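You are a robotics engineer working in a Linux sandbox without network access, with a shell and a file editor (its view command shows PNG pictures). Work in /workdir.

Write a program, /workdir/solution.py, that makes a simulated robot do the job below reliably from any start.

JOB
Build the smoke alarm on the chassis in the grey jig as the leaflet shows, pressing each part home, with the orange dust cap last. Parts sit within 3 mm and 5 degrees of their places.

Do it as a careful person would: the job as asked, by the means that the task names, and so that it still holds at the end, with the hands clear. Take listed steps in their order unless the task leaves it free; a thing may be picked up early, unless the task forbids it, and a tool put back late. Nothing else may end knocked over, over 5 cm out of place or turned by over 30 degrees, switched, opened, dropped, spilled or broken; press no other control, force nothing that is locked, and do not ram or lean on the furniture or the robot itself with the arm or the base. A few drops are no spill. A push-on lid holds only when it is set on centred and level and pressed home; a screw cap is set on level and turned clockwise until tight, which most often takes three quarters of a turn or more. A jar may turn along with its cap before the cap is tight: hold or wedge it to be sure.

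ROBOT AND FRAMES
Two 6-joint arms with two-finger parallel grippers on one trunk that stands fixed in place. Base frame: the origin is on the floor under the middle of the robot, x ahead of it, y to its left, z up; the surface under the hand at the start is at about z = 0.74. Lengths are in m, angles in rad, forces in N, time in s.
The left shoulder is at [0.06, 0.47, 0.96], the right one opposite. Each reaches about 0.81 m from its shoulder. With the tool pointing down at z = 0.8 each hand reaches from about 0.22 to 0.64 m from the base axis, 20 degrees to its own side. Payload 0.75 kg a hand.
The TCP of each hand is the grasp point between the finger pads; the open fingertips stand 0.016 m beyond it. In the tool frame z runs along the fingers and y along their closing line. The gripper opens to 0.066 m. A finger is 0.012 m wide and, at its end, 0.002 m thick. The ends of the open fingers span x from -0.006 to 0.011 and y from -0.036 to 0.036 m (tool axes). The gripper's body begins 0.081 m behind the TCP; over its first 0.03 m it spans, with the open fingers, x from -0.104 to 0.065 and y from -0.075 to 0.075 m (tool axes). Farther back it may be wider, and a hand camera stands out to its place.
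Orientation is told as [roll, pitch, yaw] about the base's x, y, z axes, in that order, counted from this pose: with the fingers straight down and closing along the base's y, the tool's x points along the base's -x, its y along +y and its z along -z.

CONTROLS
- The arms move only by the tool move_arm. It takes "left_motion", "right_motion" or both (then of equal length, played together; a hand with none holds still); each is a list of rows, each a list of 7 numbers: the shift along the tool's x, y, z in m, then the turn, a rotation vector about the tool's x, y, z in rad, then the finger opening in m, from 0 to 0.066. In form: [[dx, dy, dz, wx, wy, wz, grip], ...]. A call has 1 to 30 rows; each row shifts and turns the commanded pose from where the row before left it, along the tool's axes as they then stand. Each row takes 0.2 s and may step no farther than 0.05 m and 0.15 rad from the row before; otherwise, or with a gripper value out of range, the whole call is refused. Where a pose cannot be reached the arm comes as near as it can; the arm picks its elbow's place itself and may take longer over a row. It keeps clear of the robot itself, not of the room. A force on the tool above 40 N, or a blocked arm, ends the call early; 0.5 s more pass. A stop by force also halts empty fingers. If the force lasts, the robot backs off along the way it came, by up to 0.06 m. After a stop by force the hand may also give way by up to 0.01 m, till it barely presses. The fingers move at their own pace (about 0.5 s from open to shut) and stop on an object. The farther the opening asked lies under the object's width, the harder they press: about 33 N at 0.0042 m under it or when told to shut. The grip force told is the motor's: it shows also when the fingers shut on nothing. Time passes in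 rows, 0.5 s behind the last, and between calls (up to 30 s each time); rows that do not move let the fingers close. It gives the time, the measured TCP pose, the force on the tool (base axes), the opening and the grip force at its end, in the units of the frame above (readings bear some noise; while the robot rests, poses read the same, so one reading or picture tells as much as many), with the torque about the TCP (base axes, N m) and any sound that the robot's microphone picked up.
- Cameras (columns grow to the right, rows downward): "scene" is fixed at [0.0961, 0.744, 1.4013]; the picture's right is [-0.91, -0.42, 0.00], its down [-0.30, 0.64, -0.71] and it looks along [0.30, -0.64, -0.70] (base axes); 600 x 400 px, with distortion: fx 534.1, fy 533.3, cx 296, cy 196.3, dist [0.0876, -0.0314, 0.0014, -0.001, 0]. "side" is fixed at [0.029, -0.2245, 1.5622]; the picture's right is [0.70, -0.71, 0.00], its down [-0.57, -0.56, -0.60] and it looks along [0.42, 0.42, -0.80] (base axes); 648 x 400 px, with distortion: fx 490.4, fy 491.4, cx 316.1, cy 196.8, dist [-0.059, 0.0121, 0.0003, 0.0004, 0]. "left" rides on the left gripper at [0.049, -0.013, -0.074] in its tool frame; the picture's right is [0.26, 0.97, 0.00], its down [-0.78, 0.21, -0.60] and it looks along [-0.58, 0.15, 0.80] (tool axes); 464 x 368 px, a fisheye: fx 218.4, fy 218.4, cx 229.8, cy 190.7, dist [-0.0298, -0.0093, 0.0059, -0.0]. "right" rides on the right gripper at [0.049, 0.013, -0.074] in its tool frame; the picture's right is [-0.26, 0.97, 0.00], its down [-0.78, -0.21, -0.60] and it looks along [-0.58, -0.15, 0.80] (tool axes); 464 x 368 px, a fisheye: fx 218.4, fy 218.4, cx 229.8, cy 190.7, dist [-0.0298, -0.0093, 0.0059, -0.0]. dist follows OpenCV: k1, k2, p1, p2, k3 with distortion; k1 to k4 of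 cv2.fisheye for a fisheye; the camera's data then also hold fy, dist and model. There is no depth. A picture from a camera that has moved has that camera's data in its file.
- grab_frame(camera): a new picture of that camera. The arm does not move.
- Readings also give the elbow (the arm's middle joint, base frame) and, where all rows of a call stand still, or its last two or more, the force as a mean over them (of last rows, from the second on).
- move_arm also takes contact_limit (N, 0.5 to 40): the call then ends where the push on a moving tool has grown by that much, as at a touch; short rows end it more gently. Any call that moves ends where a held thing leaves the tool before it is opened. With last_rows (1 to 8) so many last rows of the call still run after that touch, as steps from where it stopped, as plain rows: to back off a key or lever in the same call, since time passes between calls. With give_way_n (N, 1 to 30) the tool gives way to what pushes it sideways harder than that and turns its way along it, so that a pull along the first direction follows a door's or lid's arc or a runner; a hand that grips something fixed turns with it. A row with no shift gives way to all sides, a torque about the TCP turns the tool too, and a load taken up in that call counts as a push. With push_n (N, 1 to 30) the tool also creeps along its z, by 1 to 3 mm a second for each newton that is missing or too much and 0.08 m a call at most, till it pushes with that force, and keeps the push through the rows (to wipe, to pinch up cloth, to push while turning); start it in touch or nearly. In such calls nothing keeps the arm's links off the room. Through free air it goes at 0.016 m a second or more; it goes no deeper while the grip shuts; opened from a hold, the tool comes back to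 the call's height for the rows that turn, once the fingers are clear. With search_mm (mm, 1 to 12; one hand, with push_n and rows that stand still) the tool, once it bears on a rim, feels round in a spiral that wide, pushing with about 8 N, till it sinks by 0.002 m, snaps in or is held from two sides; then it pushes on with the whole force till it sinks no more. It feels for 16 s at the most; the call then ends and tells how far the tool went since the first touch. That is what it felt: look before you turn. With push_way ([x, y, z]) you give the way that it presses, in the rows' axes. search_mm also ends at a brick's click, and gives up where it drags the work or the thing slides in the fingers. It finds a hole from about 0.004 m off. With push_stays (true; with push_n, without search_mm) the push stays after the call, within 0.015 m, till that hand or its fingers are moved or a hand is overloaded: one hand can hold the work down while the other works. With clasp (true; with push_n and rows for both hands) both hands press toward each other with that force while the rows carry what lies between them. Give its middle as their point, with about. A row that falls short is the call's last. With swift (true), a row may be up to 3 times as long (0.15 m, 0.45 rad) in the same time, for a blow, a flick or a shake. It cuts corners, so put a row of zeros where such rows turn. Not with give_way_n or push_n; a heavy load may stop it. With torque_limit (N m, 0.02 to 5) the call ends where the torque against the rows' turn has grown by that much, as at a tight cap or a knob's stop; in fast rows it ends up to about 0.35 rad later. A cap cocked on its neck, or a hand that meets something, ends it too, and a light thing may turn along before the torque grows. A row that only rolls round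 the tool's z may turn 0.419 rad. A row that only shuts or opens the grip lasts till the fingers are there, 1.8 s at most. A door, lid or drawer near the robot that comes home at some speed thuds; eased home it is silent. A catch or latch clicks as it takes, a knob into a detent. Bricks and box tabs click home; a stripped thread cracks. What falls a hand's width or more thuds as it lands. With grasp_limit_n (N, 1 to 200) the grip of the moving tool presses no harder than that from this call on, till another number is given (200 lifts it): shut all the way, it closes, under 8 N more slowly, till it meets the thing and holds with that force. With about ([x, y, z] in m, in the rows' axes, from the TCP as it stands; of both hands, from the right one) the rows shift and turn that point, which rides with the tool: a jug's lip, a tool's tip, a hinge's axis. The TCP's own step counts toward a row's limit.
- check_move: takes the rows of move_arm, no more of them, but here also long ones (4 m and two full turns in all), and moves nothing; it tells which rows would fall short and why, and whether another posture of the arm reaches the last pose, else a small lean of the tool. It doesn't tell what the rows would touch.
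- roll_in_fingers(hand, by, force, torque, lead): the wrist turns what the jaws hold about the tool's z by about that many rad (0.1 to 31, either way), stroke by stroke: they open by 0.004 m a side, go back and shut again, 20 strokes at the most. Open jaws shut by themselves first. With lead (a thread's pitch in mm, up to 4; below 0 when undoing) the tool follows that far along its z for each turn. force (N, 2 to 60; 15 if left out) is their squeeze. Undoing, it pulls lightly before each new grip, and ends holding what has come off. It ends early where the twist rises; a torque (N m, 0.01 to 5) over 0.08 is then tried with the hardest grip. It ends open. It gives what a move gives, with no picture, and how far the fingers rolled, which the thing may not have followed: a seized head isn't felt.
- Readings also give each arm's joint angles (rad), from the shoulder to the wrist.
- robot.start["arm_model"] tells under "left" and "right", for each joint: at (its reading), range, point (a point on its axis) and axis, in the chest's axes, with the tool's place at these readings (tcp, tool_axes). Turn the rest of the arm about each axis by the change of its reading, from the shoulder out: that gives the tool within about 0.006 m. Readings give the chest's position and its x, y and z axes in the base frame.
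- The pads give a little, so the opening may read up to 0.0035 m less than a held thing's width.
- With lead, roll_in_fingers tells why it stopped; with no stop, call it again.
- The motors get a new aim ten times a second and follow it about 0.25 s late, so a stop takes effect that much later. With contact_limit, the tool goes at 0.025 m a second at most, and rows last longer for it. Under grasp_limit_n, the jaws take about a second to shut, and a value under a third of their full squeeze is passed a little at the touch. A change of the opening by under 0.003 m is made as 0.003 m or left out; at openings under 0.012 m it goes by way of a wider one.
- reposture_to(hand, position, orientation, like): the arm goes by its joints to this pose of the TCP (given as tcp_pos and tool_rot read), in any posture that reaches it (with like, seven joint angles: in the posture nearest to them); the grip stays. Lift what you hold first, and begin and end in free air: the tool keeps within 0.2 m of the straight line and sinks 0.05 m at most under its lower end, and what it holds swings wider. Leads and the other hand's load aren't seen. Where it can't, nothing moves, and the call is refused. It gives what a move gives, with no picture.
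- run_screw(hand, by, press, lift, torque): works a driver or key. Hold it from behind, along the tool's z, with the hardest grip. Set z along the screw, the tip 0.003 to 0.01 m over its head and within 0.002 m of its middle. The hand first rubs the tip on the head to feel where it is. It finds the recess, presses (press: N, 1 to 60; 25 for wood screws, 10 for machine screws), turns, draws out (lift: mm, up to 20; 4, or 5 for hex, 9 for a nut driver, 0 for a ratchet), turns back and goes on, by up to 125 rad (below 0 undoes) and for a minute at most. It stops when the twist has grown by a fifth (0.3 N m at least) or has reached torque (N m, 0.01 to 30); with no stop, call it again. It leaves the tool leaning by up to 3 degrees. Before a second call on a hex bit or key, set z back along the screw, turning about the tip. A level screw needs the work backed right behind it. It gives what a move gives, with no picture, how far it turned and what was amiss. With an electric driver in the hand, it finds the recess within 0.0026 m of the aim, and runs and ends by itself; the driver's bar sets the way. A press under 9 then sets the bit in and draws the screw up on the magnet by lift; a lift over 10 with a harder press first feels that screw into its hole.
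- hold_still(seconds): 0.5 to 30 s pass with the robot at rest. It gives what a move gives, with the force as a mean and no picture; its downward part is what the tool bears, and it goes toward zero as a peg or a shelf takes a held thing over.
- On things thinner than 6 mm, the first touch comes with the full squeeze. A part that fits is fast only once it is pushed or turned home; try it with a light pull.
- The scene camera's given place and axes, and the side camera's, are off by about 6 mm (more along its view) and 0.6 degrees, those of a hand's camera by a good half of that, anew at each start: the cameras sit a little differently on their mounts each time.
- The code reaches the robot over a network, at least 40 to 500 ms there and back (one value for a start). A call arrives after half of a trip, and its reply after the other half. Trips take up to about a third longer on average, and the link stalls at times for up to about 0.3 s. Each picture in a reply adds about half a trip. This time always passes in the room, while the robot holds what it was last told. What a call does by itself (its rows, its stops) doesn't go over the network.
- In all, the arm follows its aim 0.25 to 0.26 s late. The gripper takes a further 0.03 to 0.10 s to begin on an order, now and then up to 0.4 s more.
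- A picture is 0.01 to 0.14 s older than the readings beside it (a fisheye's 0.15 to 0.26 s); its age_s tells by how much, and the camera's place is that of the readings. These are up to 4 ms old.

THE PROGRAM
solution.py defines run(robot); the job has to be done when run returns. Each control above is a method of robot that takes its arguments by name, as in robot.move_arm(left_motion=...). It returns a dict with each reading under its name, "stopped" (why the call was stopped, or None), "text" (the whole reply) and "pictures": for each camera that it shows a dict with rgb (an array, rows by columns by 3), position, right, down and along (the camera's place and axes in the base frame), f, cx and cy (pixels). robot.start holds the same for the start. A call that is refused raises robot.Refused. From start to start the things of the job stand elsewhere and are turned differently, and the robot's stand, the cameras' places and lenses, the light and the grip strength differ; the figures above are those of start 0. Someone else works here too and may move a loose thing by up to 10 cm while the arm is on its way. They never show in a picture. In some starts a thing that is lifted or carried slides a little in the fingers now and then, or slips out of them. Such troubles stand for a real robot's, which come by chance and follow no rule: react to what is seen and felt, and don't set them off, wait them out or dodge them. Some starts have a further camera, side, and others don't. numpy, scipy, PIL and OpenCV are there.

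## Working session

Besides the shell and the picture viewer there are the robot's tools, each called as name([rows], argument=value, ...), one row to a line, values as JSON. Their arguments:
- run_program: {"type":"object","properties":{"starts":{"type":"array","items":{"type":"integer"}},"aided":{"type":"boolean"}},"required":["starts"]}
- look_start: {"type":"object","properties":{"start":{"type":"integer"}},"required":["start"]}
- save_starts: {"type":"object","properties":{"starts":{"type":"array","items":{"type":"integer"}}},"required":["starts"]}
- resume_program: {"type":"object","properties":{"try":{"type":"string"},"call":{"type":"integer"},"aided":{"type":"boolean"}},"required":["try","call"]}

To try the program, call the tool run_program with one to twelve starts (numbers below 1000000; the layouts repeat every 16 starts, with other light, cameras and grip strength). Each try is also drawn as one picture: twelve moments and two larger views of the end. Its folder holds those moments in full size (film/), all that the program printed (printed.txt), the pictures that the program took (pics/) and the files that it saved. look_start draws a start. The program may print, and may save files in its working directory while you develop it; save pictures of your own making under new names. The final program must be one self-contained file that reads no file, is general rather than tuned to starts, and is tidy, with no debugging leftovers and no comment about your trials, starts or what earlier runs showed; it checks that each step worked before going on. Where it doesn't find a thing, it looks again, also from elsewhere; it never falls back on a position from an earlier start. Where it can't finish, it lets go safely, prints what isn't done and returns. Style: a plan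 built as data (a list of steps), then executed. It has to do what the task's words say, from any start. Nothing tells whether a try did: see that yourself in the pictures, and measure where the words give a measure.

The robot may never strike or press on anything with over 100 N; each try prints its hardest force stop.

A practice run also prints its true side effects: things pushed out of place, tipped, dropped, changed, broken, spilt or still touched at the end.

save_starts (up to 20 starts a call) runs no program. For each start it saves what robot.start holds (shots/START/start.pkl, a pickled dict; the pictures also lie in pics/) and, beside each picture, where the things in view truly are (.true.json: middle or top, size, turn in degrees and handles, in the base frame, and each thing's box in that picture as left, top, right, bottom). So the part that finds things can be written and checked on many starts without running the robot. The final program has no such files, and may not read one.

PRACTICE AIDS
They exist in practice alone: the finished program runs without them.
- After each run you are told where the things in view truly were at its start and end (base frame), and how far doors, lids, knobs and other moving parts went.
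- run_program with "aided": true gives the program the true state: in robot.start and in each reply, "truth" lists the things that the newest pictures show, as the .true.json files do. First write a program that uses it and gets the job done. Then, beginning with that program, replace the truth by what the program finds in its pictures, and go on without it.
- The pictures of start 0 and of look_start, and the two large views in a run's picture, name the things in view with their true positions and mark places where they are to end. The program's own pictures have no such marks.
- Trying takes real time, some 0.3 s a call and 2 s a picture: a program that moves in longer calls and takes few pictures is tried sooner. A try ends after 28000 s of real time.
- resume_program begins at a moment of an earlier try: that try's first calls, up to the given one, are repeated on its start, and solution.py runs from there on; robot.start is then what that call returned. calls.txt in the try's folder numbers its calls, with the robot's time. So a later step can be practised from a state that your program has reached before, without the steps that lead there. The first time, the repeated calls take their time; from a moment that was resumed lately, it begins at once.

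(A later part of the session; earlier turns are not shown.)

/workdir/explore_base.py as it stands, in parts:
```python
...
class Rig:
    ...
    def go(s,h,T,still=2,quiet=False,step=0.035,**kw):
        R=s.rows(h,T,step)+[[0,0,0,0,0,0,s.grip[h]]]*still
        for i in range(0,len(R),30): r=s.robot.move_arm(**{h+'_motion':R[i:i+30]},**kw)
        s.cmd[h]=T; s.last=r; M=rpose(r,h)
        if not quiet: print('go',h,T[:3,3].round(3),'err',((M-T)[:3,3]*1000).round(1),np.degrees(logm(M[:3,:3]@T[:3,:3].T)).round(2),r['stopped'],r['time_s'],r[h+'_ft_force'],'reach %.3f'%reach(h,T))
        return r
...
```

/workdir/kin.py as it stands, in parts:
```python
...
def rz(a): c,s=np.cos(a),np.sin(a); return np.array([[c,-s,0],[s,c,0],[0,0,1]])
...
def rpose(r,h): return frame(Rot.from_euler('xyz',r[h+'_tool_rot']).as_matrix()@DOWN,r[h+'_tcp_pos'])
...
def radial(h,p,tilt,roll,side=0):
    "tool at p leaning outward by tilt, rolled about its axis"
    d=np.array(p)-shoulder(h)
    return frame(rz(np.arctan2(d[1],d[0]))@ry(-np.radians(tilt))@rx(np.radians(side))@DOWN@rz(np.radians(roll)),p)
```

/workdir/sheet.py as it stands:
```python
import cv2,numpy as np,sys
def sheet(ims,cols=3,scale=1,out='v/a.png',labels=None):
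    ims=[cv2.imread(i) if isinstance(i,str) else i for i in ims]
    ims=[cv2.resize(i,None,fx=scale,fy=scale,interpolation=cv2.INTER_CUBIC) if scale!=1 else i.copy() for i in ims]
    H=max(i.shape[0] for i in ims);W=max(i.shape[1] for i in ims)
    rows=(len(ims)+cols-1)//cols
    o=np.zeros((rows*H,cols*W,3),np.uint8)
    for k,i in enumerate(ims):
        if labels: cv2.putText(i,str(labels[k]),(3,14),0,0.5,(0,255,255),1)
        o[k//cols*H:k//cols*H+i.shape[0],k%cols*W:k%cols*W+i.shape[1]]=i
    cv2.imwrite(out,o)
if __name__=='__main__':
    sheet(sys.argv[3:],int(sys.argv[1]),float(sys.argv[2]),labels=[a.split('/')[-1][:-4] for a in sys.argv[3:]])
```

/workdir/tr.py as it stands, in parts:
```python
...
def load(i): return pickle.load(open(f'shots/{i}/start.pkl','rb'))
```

run_program(starts=[0], aided=true)

```text
start 0: the program ran to its end; ended at 496 s after 182 calls; force stops 0; side effects: none; picture: runs/004_start0/film.png
truly, at the start (base frame, m): insect screen middle [0.487, -0.067, 0.755], turned -20.0 degrees; test plunger middle [0.561, 0.25, 0.756], turned -94.0 degrees; red light pipe middle [0.418, -0.073, 0.761], turned 90.0 degrees; small circuit board middle [0.339, 0.327, 0.761], turned -125.0 degrees; blue light emitter middle [0.64, 0.128, 0.744], turned -4.0 degrees; yellow light sensor middle [0.617, 0.016, 0.744], turned -122.0 degrees; lithium cell middle [0.413, 0.134, 0.748], turned 162.0 degrees; brass horn middle [0.352, 0.065, 0.747], turned 142.0 degrees; smoke chamber middle [0.319, 0.134, 0.753], turned -5.0 degrees; alarm cover middle [0.559, 0.332, 0.764], turned -91.0 degrees; orange dust cap middle [0.451, 0.286, 0.75], turned -119.0 degrees; pink board rest middle [0.316, 0.306, 0.747], turned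 -94.0 degrees; alarm chassis middle [0.52, 0.14, 0.758], turned -90.0 degrees; pink parts holder middle [0.448, -0.042, 0.747], turned -90.0 degrees; red tape gun middle [0.474, 0.512, 0.769], turned 5.0 degrees; alarm leaflet middle [0.771, 0.139, 0.873], turned -89.0 degrees
truly, at the end (base frame, m): insect screen middle [0.487, -0.067, 0.755], turned -20.0 degrees; test plunger middle [0.561, 0.25, 0.756], turned -94.0 degrees; red light pipe middle [0.418, -0.073, 0.761], turned 90.0 degrees; small circuit board middle [0.339, 0.327, 0.761], turned -125.0 degrees; blue light emitter middle [0.64, 0.128, 0.744], turned -4.0 degrees; yellow light sensor middle [0.617, 0.016, 0.744], turned -122.0 degrees; lithium cell middle [0.413, 0.134, 0.748], turned 162.0 degrees; brass horn middle [0.352, 0.065, 0.747], turned 142.0 degrees; smoke chamber middle [0.319, 0.134, 0.753], turned -5.0 degrees; alarm cover middle [0.56, 0.333, 0.764], turned -90.0 degrees; orange dust cap middle [0.45, 0.286, 0.75], turned -119.0 degrees; pink board rest middle [0.316, 0.306, 0.747], turned -94.0 degrees; main circuit board middle [0.465, -0.415, 0.769], turned -90.0 degrees; alarm chassis middle [0.52, 0.14, 0.758], turned -90.0 degrees; dark board rest middle [0.465, -0.415, 0.747], turned -90.0 degrees; red tape gun middle [0.473, 0.515, 0.769], turned -1.0 degrees
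truly, parts that move: brown shipping carton right bottom flap turns from 90 (shut) to 0 (open) degrees: -0 at the start, -0 to -0 on the way, -0 at the end; brown shipping carton right wall turns from 90 (shut) to 0 (open) degrees: 2 at the start, 2 to 2 on the way, 2 at the end; brown shipping carton right top flap turns from 90 (shut) to 0 (open) degrees: -0 at the start, -0 to -0 on the way, -0 at the end
 0.535
go left [0.531 0.16  0.774] err [ 3.   2.  11.7] [-0.46 -0.56 -0.21] None 205.2 [2.2, -1.1, 2.6] reach 0.529
go left [0.587 0.039 0.8  ] err [3.1 1.3 9.8] [-0.16 -0.27  0.11] None 212.8 [0.8, -1.7, 2.5] reach 0.582
go left [0.62  0.276 0.817] err [ 0.1 -3.2  9.5] [-0.56 -0.27  0.24] None 226.5 [1.5, -1.2, 2.6] reach 0.494
go left [0.558 0.364 0.785] err [ 5.1 -3.4 13.2] [-1.09 -1.05 -0.08] None 232.6 [-2.2, 0.2, 8.9] reach 0.412
go left [0.449 0.269 0.786] err [ 3.2 -1.  10.4] [-0.54 -0.67 -0.05] None 241.0 [0.8, 0.1, 1.9] reach 0.404
go left [0.519 0.156 0.812] err [1.6 1.7 9.4] [-0.28 -0.65  0.23] None 248.9 [0.1, 0.2, 1.3] reach 0.459
go left [0.483 0.14  0.817] err [ 1.1 -0.6 10.7] [-0.56 -0.33  0.31] None 263.0 [0.9, -1.2, 2.9] reach 0.438
go left [0.449 0.242 0.777] err [ 1.7 -4.3 14.7] [-1.21 -0.93 -0.31] None 270.0 [-0.7, -0.4, 6.1] reach 0.354
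go left [0.314 0.19  0.778] err [ 3.7  0.1 10.9] [-0.33 -0.91 -0.46] None 279.4 [1.2, -0.6, 2.2] reach 0.344
go left [0.341 0.06  0.804] err [ 3.2  0.6 10.4] [-0.12 -0.71 -0.12] None 287.5 [1.6, -0.6, 3.1] reach 0.401
go left [0.422 0.058 0.816] err [-0.  -1.4 10.8] [-0.21 -0.53 -0.14] None 301.8 [1.0, -0.6, 2.2] reach 0.450
go left [0.407 0.165 0.776] err [ 2.1 -0.8 10.9] [-0.5  -0.72  0.11] None 308.6 [0.8, -0.1, 2.1] reach 0.366
go left [0.265 0.138 0.777] err [ 4.  -0.2  9.7] [-0.33 -0.86 -0.07] None 317.8 [1.1, -0.3, 3.4] reach 0.356
go left [0.268 0.005 0.803] err [4.1 0.7 9.9] [-0.24 -0.88  0.19] None 325.7 [1.4, -0.4, 1.7] reach 0.412
go left [0.386 0.129 0.818] err [-0.7 -2.2 10.5] [-0.38 -0.76 -0.8 ] None 352.0 [0.4, 1.2, 2.2] reach 0.374
go left [0.371 0.236 0.782] err [ 1.1 -1.6 11.1] [-0.41 -0.82 -0.01] None 379.8 [-0.9, 0.2, 1.7] reach 0.294
go left [0.23  0.204 0.783] err [ 3.6 -1.6 30.6] [-0.48 -0.73  0.11] None 398.4 [1.2, -0.6, 1.9] reach 0.281
go left [0.237 0.071 0.809] err [ 1.6  0.4 33.1] [-0.37 -1.15  0.47] None 407.1 [0.9, -1.4, 3.0] reach 0.341
go left [0.515 0.314 0.819] err [-2.8 -2.3 33.5] [-1.3  -0.73 -1.29] None 434.2 [0.8, -0.8, 2.9] reach 0.383
go left [0.451 0.4   0.779] err [-1.6 -2.6 33.4] [-0.52 -1.62 -0.71] None 461.7 [0.7, 0.4, 0.3] reach 0.302
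go left [0.339 0.308 0.78 ] err [-0.4 -1.5 35.2] [-0.76 -0.81 -0.47] None 480.8 [0.9, -0.9, 3.5] reach 0.289
go left [0.407 0.193 0.806] err [-0.1 -0.2 37. ] [-0.52 -0.86  0.52] None 489.4 [0.3, -0.6, 1.7] reach 0.348
go left [0.35 0.3  0.95] err [-7.5  1.1 24.9] [ 0.25  0.65 -0.1 ] None 495.8 [0.1, -1.1, -2.0] reach 0.386
```

```bash
cd /workdir; head -42 runs/004_start0/printed.txt | cut -c1-130; python3 - <<'E'
import pickle,cv2
from sheet import *
L=pickle.load(open('runs/004_start0/log.pkl','rb'))
print([(i,l['tag']) for i,l in enumerate(L)])
sheet([cv2.rotate(l['pic']['rgb'][:,:,::-1],cv2.ROTATE_180)[40:330,60:400] for l in L if l['tag']=='leaf'],4,1.4)
E
```

```text
go right [ 0.3 -0.3  1. ] err [-0.6  2.1 -0.5] [ 0.39  0.14 -0.02] None 2.9 [3.7, 4.0, 2.3] reach 0.379
go left [0.406 0.233 0.982] err [0.  0.1 0.1] [ 0.    0.11 -0.  ] None 4.3 [-1.5, 0.3, -1.1] reach 0.478
go left [0.406 0.233 0.982] err [0.  0.  0.1] [ 0.    0.11 -0.  ] None 5.7 [-1.2, 0.5, -0.5] reach 0.478
go left [0.406 0.233 0.982] err [0.  0.  0.1] [ 0.    0.11 -0.  ] None 7.1 [-0.7, 0.2, -0.4] reach 0.478
go left [0.754 0.292 0.928] err [-2.5 -1.4 -3.9] [-0.42  1.32  0.13] None 10.5 [-12.6, 3.2, 0.3] reach 0.572
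go left [0.701 0.292 0.861] err [-0.6  1.2  0.3] [-0.31  0.18  0.35] None 12.9 [0.0, 1.3, 1.2] reach 0.570
go left [0.668 0.292 0.806] err [ 2.9 -1.2  6.2] [-0.55 -0.56  0.27] None 14.9 [0.3, -0.5, 1.0] reach 0.567
go left [0.756 0.196 0.922] err [-0.8  1.8 -3.8] [0.3  0.94 0.26] None 17.7 [-11.7, 5.9, 0.9] reach 0.578
go left [0.7   0.197 0.855] err [ 1.7  3.2 -8.8] [0.02 0.74 0.42] None 20.1 [9.3, -2.4, -1.7] reach 0.570
go left [0.667 0.197 0.801] err [5.3 1.1 6.4] [-0.42 -0.34  0.39] None 22.2 [0.0, 0.1, 2.1] reach 0.566
go left [0.701 0.102 0.848] err [ 0.3  1.9 -3.2] [0.5  0.75 0.13] None 24.6 [-12.9, 7.5, 1.9] reach 0.587
go left [0.667 0.102 0.795] err [2.1 0.5 1.3] [-0.16  0.17  0.21] None 26.6 [-4.9, 3.2, 2.3] reach 0.581
go left [0.45 0.2  0.92] err [ 0.9  1.  -6.9] [0.23 0.33 0.49] None 29.8 [6.9, -4.5, -0.6] reach 0.501
go left [0.583 0.153 0.819] err [ 0.3 -3.9  6. ] [-0.33 -0.09  0.11] None 38.6 [1.3, -1.3, 1.9] reach 0.513
go left [0.541 0.252 0.787] err [ 1.  -3.4  6.3] [-0.61 -0.16 -0.22] None 44.7 [1.0, -0.4, 2.5] reach 0.430
go left [0.414 0.182 0.788] err [ 4.9 -0.9  6.7] [-0.52 -0.43 -0.19] None 53.1 [1.3, -1.2, 2.4] reach 0.423
go left [0.459 0.056 0.814] err [3.9 1.8 7.2] [-0.25 -0.55  0.26] None 60.8 [2.0, -0.7, 2.3] reach 0.478
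go left [0.398 0.348 0.817] err [ 2.7 -3.   5.9] [-0.51 -0.64 -0.41] None 69.2 [-0.2, 0.0, -0.2] reach 0.262
go left [0.343 0.441 0.79 ] err [ 5.3 -1.9  5.2] [-0.59 -1.14  0.02] None 96.1 [0.7, 0.1, 2.1] reach 0.195
go left [0.228 0.353 0.791] err [ 3.9 -2.9  8.4] [-0.79 -0.91 -0.3 ] None 115.7 [-0.6, -2.3, 3.5] reach 0.173
go left [0.291 0.235 0.817] err [ 3.6 -3.3  9.7] [-0.71 -0.76  0.05] None 135.8 [0.1, -0.3, 0.6] reach 0.239
go left [0.614 0.366 0.825] err [ 1.2 -4.6  8.7] [-0.65 -0.08 -0.09] None 162.1 [1.2, -0.7, 2.4] reach 0.466
go left [0.54  0.444 0.793] err [ 2.2 -5.5 13.3] [-1.04 -0.75 -0.13] None 168.5 [0.2, -0.9, 6.3] reach 0.383
go left [0.445 0.335 0.794] err [ 1.7  0.4 11.2] [-0.57 -0.58 -0.08] None 176.9 [1.1, 0.0, 2.2] reach 0.375
go left [0.531 0.233 0.82 ] err [ 2.6  1.  10.9] [-0.25 -0.25  0.06] None 184.7 [1.6, -1.2, 2.9] reach 0.431
skip blue light emitter 30 160
go left [0.651 0.242 0.773] err [ 0.5 -3.6 11.5] [-0.34 -0.36 -0.2 ] None 197.2 [0.7, -1.3, 3.0] reach 0.535
go left [0.531 0.16  0.774] err [ 3.   2.  11.7] [-0.46 -0.56 -0.21] None 205.2 [2.2, -1.1, 2.6] reach 0.529
go left [0.587 0.039 0.8  ] err [3.1 1.3 9.8] [-0.16 -0.27  0.11] None 212.8 [0.8, -1.7, 2.5] reach 0.582
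go left [0.62  0.276 0.817] err [ 0.1 -3.2  9.5] [-0.56 -0.27  0.24] None 226.5 [1.5, -1.2, 2.6] reach 0.494
go left [0.558 0.364 0.785] err [ 5.1 -3.4 13.2] [-1.09 -1.05 -0.08] None 232.6 [-2.2, 0.2, 8.9] reach 0.412
go left [0.449 0.269 0.786] err [ 3.2 -1.  10.4] [-0.54 -0.67 -0.05] None 241.0 [0.8, 0.1, 1.9] reach 0.404
go left [0.519 0.156 0.812] err [1.6 1.7 9.4] [-0.28 -0.65  0.23] None 248.9 [0.1, 0.2, 1.3] reach 0.459
go left [0.483 0.14  0.817] err [ 1.1 -0.6 10.7] [-0.56 -0.33  0.31] None 263.0 [0.9, -1.2, 2.9] reach 0.438
go left [0.449 0.242 0.777] err [ 1.7 -4.3 14.7] [-1.21 -0.93 -0.31] None 270.0 [-0.7, -0.4, 6.1] reach 0.354
go left [0.314 0.19  0.778] err [ 3.7  0.1 10.9] [-0.33 -0.91 -0.46] None 279.4 [1.2, -0.6, 2.2] reach 0.344
go left [0.341 0.06  0.804] err [ 3.2  0.6 10.4] [-0.12 -0.71 -0.12] None 287.5 [1.6, -0.6, 3.1] reach 0.401
go left [0.422 0.058 0.816] err [-0.  -1.4 10.8] [-0.21 -0.53 -0.14] None 301.8 [1.0, -0.6, 2.2] reach 0.450
go left [0.407 0.165 0.776] err [ 2.1 -0.8 10.9] [-0.5  -0.72  0.11] None 308.6 [0.8, -0.1, 2.1] reach 0.366
go left [0.265 0.138 0.777] err [ 4.  -0.2  9.7] [-0.33 -0.86 -0.07] None 317.8 [1.1, -0.3, 3.4] reach 0.356
go left [0.268 0.005 0.803] err [4.1 0.7 9.9] [-0.24 -0.88  0.19] None 325.7 [1.4, -0.4, 1.7] reach 0.412
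go left [0.386 0.129 0.818] err [-0.7 -2.2 10.5] [-0.38 -0.76 -0.8 ] None 352.0 [0.4, 1.2, 2.2] reach 0.374
[(0, 'leaf'), (1, 'leaf'), (2, 'leaf'), (3, 'leaf'), (4, 'leaf'), (5, 'leaf'), (6, 'leaf'), (7, 'leaf'), (8, 'alarm chassis'), (9, 'alarm chassis'), (10, 'alarm chassis'), (11, 'alarm chassis'), (12, 'small circuit board'), (13, 'small circuit board'), (14, 'small circuit board'), (15, 'small circuit board'), (16, 'alarm cover'), (17, 'alarm cover'), (18, 'alarm cover'), (19, 'alarm cover'), (20, 'blue light emitter'), (21, 'blue light emitter'), (22, 'blue light emitter'), (23, 'test plunger'), (24, 'test plunger'), (25, 'test plunger'), (26, 'test plunger'), (27, 'lithium cell'), (28, 'lithium cell'), (29, 'lithium cell'), (30, 'lithium cell'), (31, 'brass horn'), (32, 'brass horn'), (33, 'brass horn'), (34, 'brass horn'), (35, 'smoke chamber'), (36, 'smoke chamber'), (37, 'smoke chamber'), (38, 'smoke chamber'), (39, 'orange dust cap'), (40, 'orange dust cap'), (41, 'orange dust cap'), (42, 'orange dust cap')]
```

View /workdir/v/a.png

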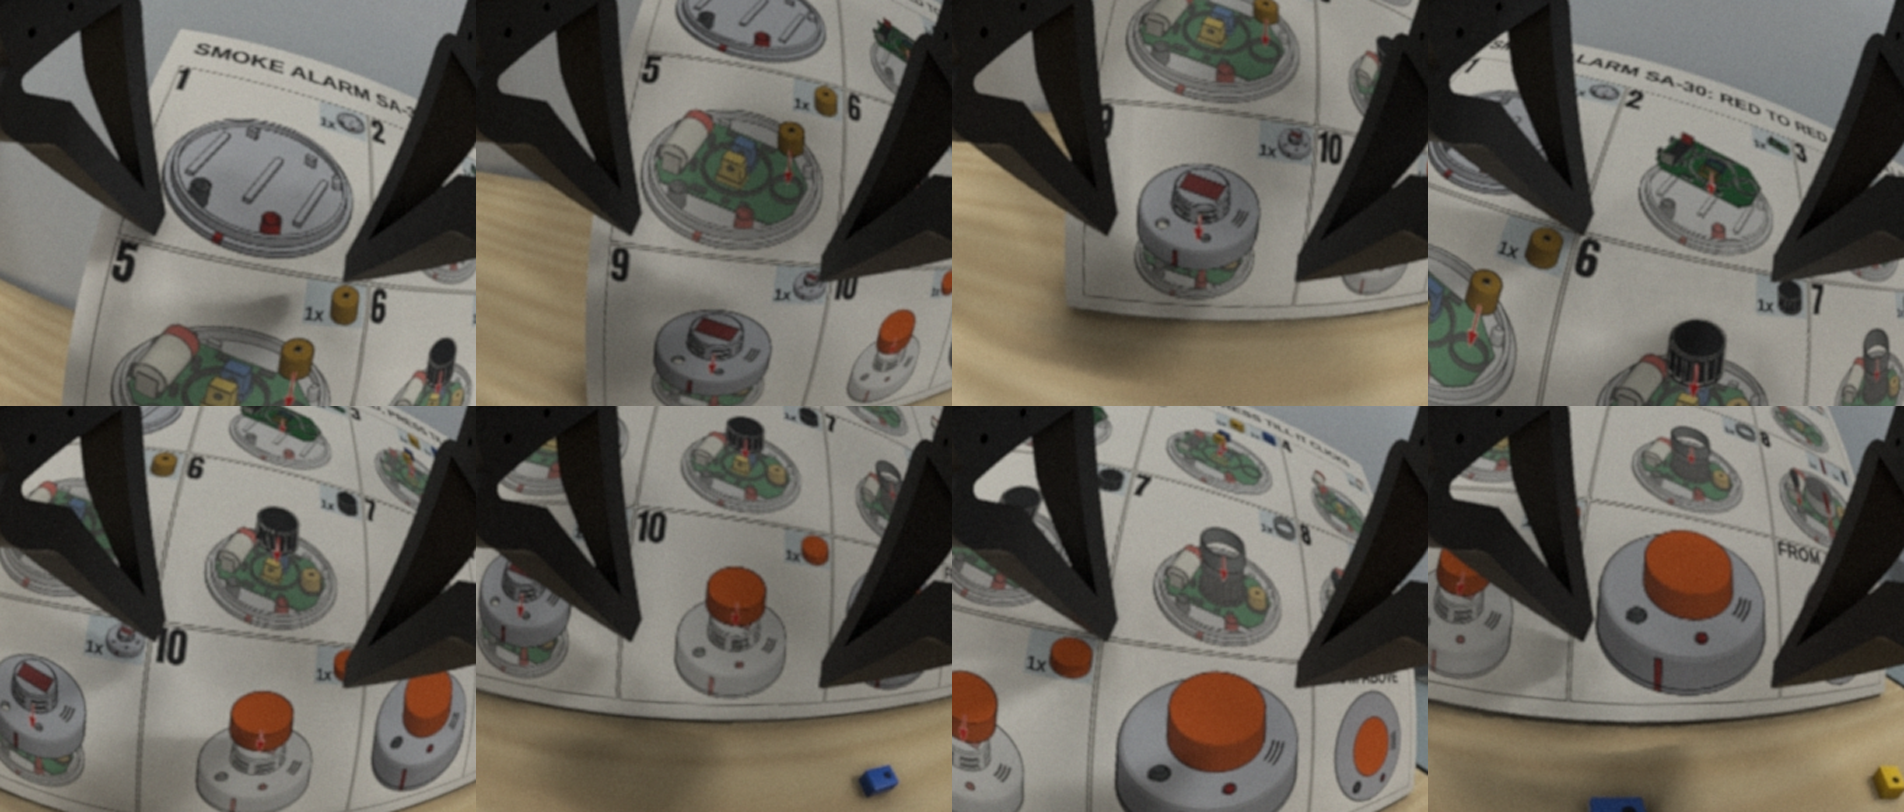

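```bash
cd /workdir; python3 - <<'E'
import pickle,cv2
from sheet import *
L=pickle.load(open('runs/004_start0/log.pkl','rb'))
sheet([L[i]['pic']['rgb'][:,:,::-1][0:260,70:400] for i in range(8,20)],4,1.5,labels=list(range(8,20)))
E
```

```text
(no output)
```

View /workdir/v/a.png

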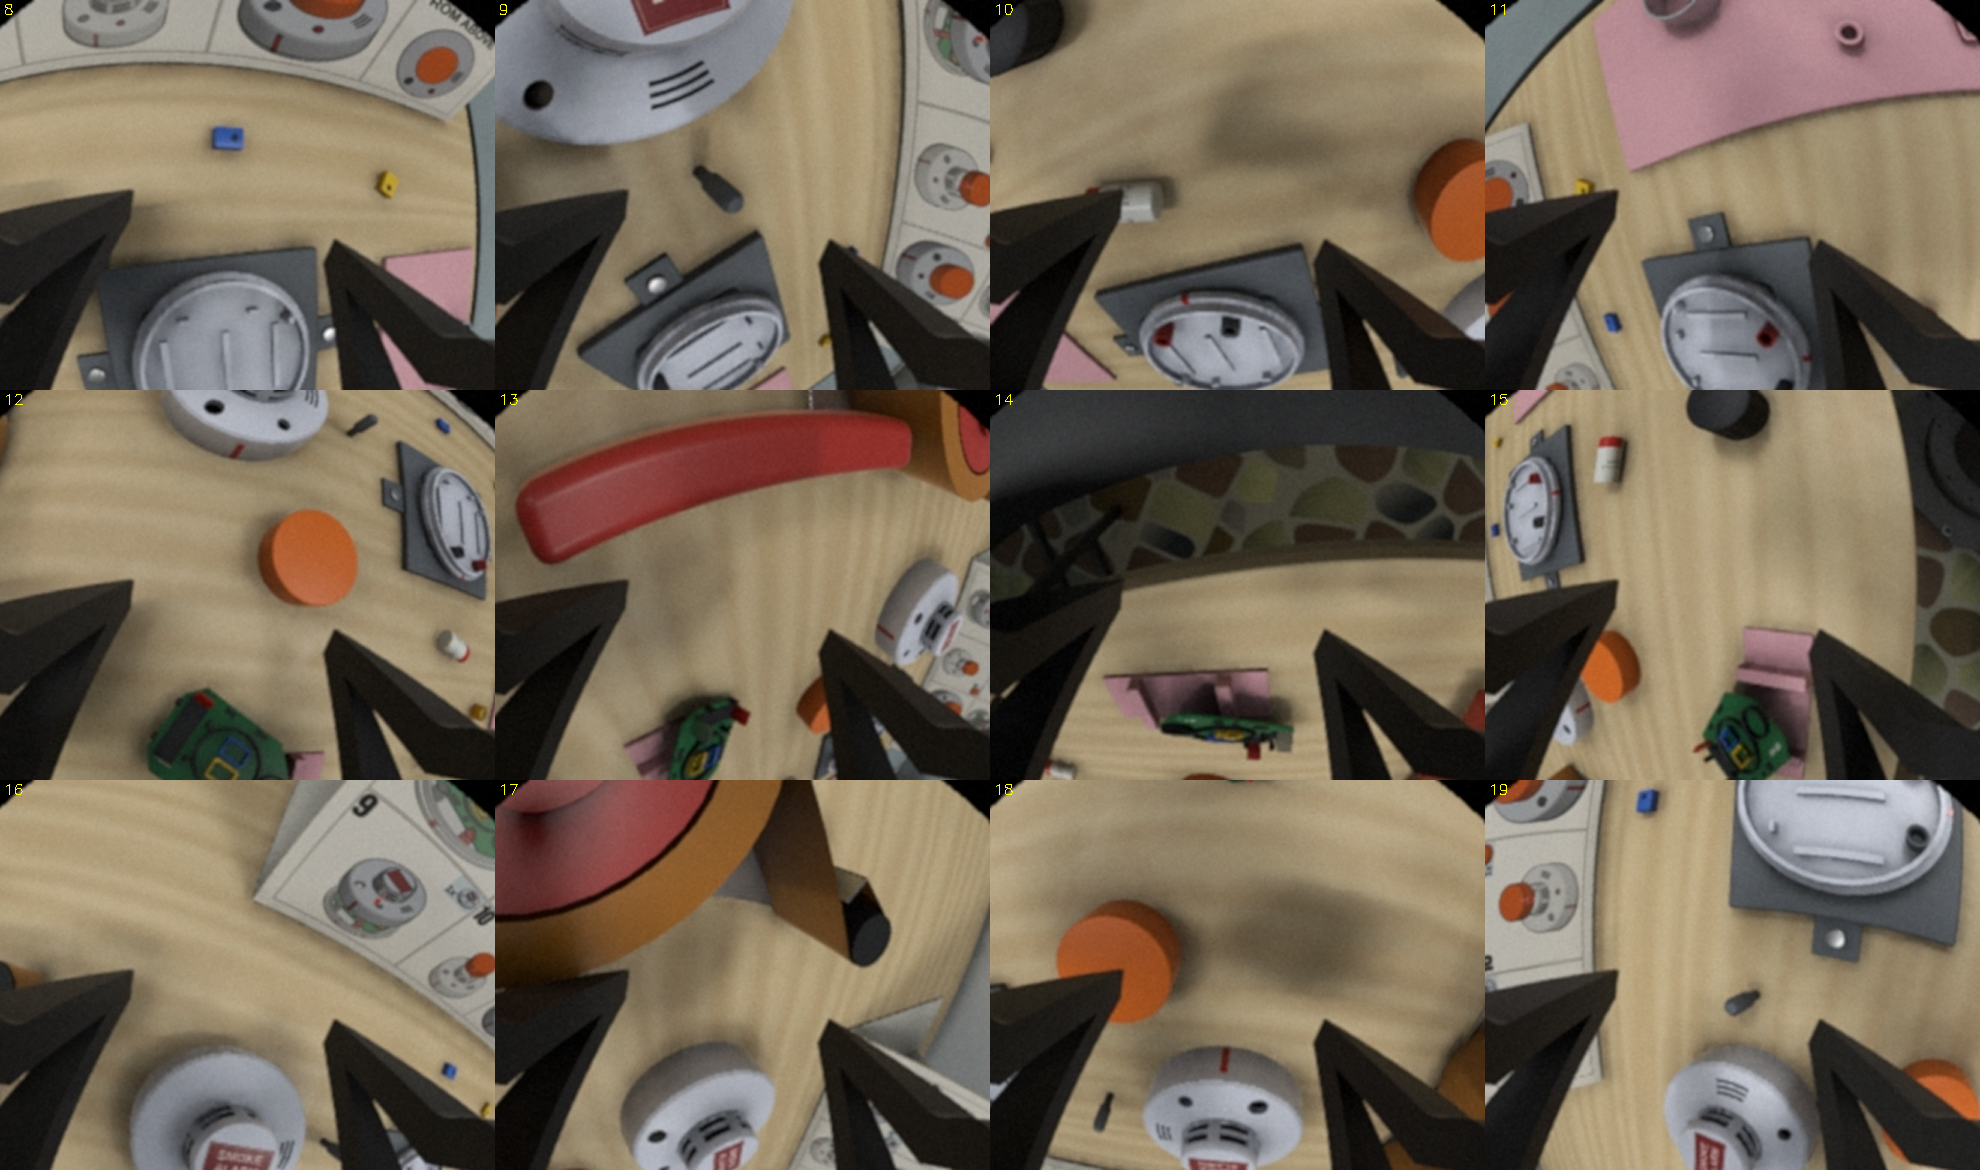

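```bash
cd /workdir; cat > ex2.py <<'E'
def run(robot):
    t0=time.time()
    g=Rig(robot); h='left'
    g.go('right',radial('right',[0.3,-0.3,1.0],0,0))
    P=radial(h,[0.47,0.12,0.85],10,0)
    g.go(h,P)
    for i in range(3): g.go(h,P)
    B=g.cmd[h].copy(); M0=rpose(g.last,h)
    rad=rz(np.arctan2(0.12-0.47,0.41))
    for ax in range(3):
        out=[];x=0
        for d in [1]*8+[-1]*12+[1]*4:
            x+=d; T=B.copy(); T[:3,3]+=rad[:,ax]*x*0.001
            r=g.go(h,T,still=0,quiet=True); m=rad.T@(rpose(r,h)-M0)[:3,3]*1000
            out.append('%d:(%.1f %.1f %.1f)'%(x,*m))
        print('axis',ax,' '.join(out), r['time_s'])
    for k in range(3):
        for ax in range(3):
            for sg in (1,-1):
                T=B.copy(); T[:3,3]+=rad[:,ax]*0.04*sg
                g.go(h,T,still=0,quiet=True); r=g.go(h,B,still=1,quiet=True)
                print(ax,sg,(rad.T@(rpose(r,h)-M0)[:3,3]*1000).round(1),end='; ')
        print()
    print('wall',t0,time.time())
E
cat kin.py explore_base.py ex2.py > solution.py
```

```text
(no output)
```

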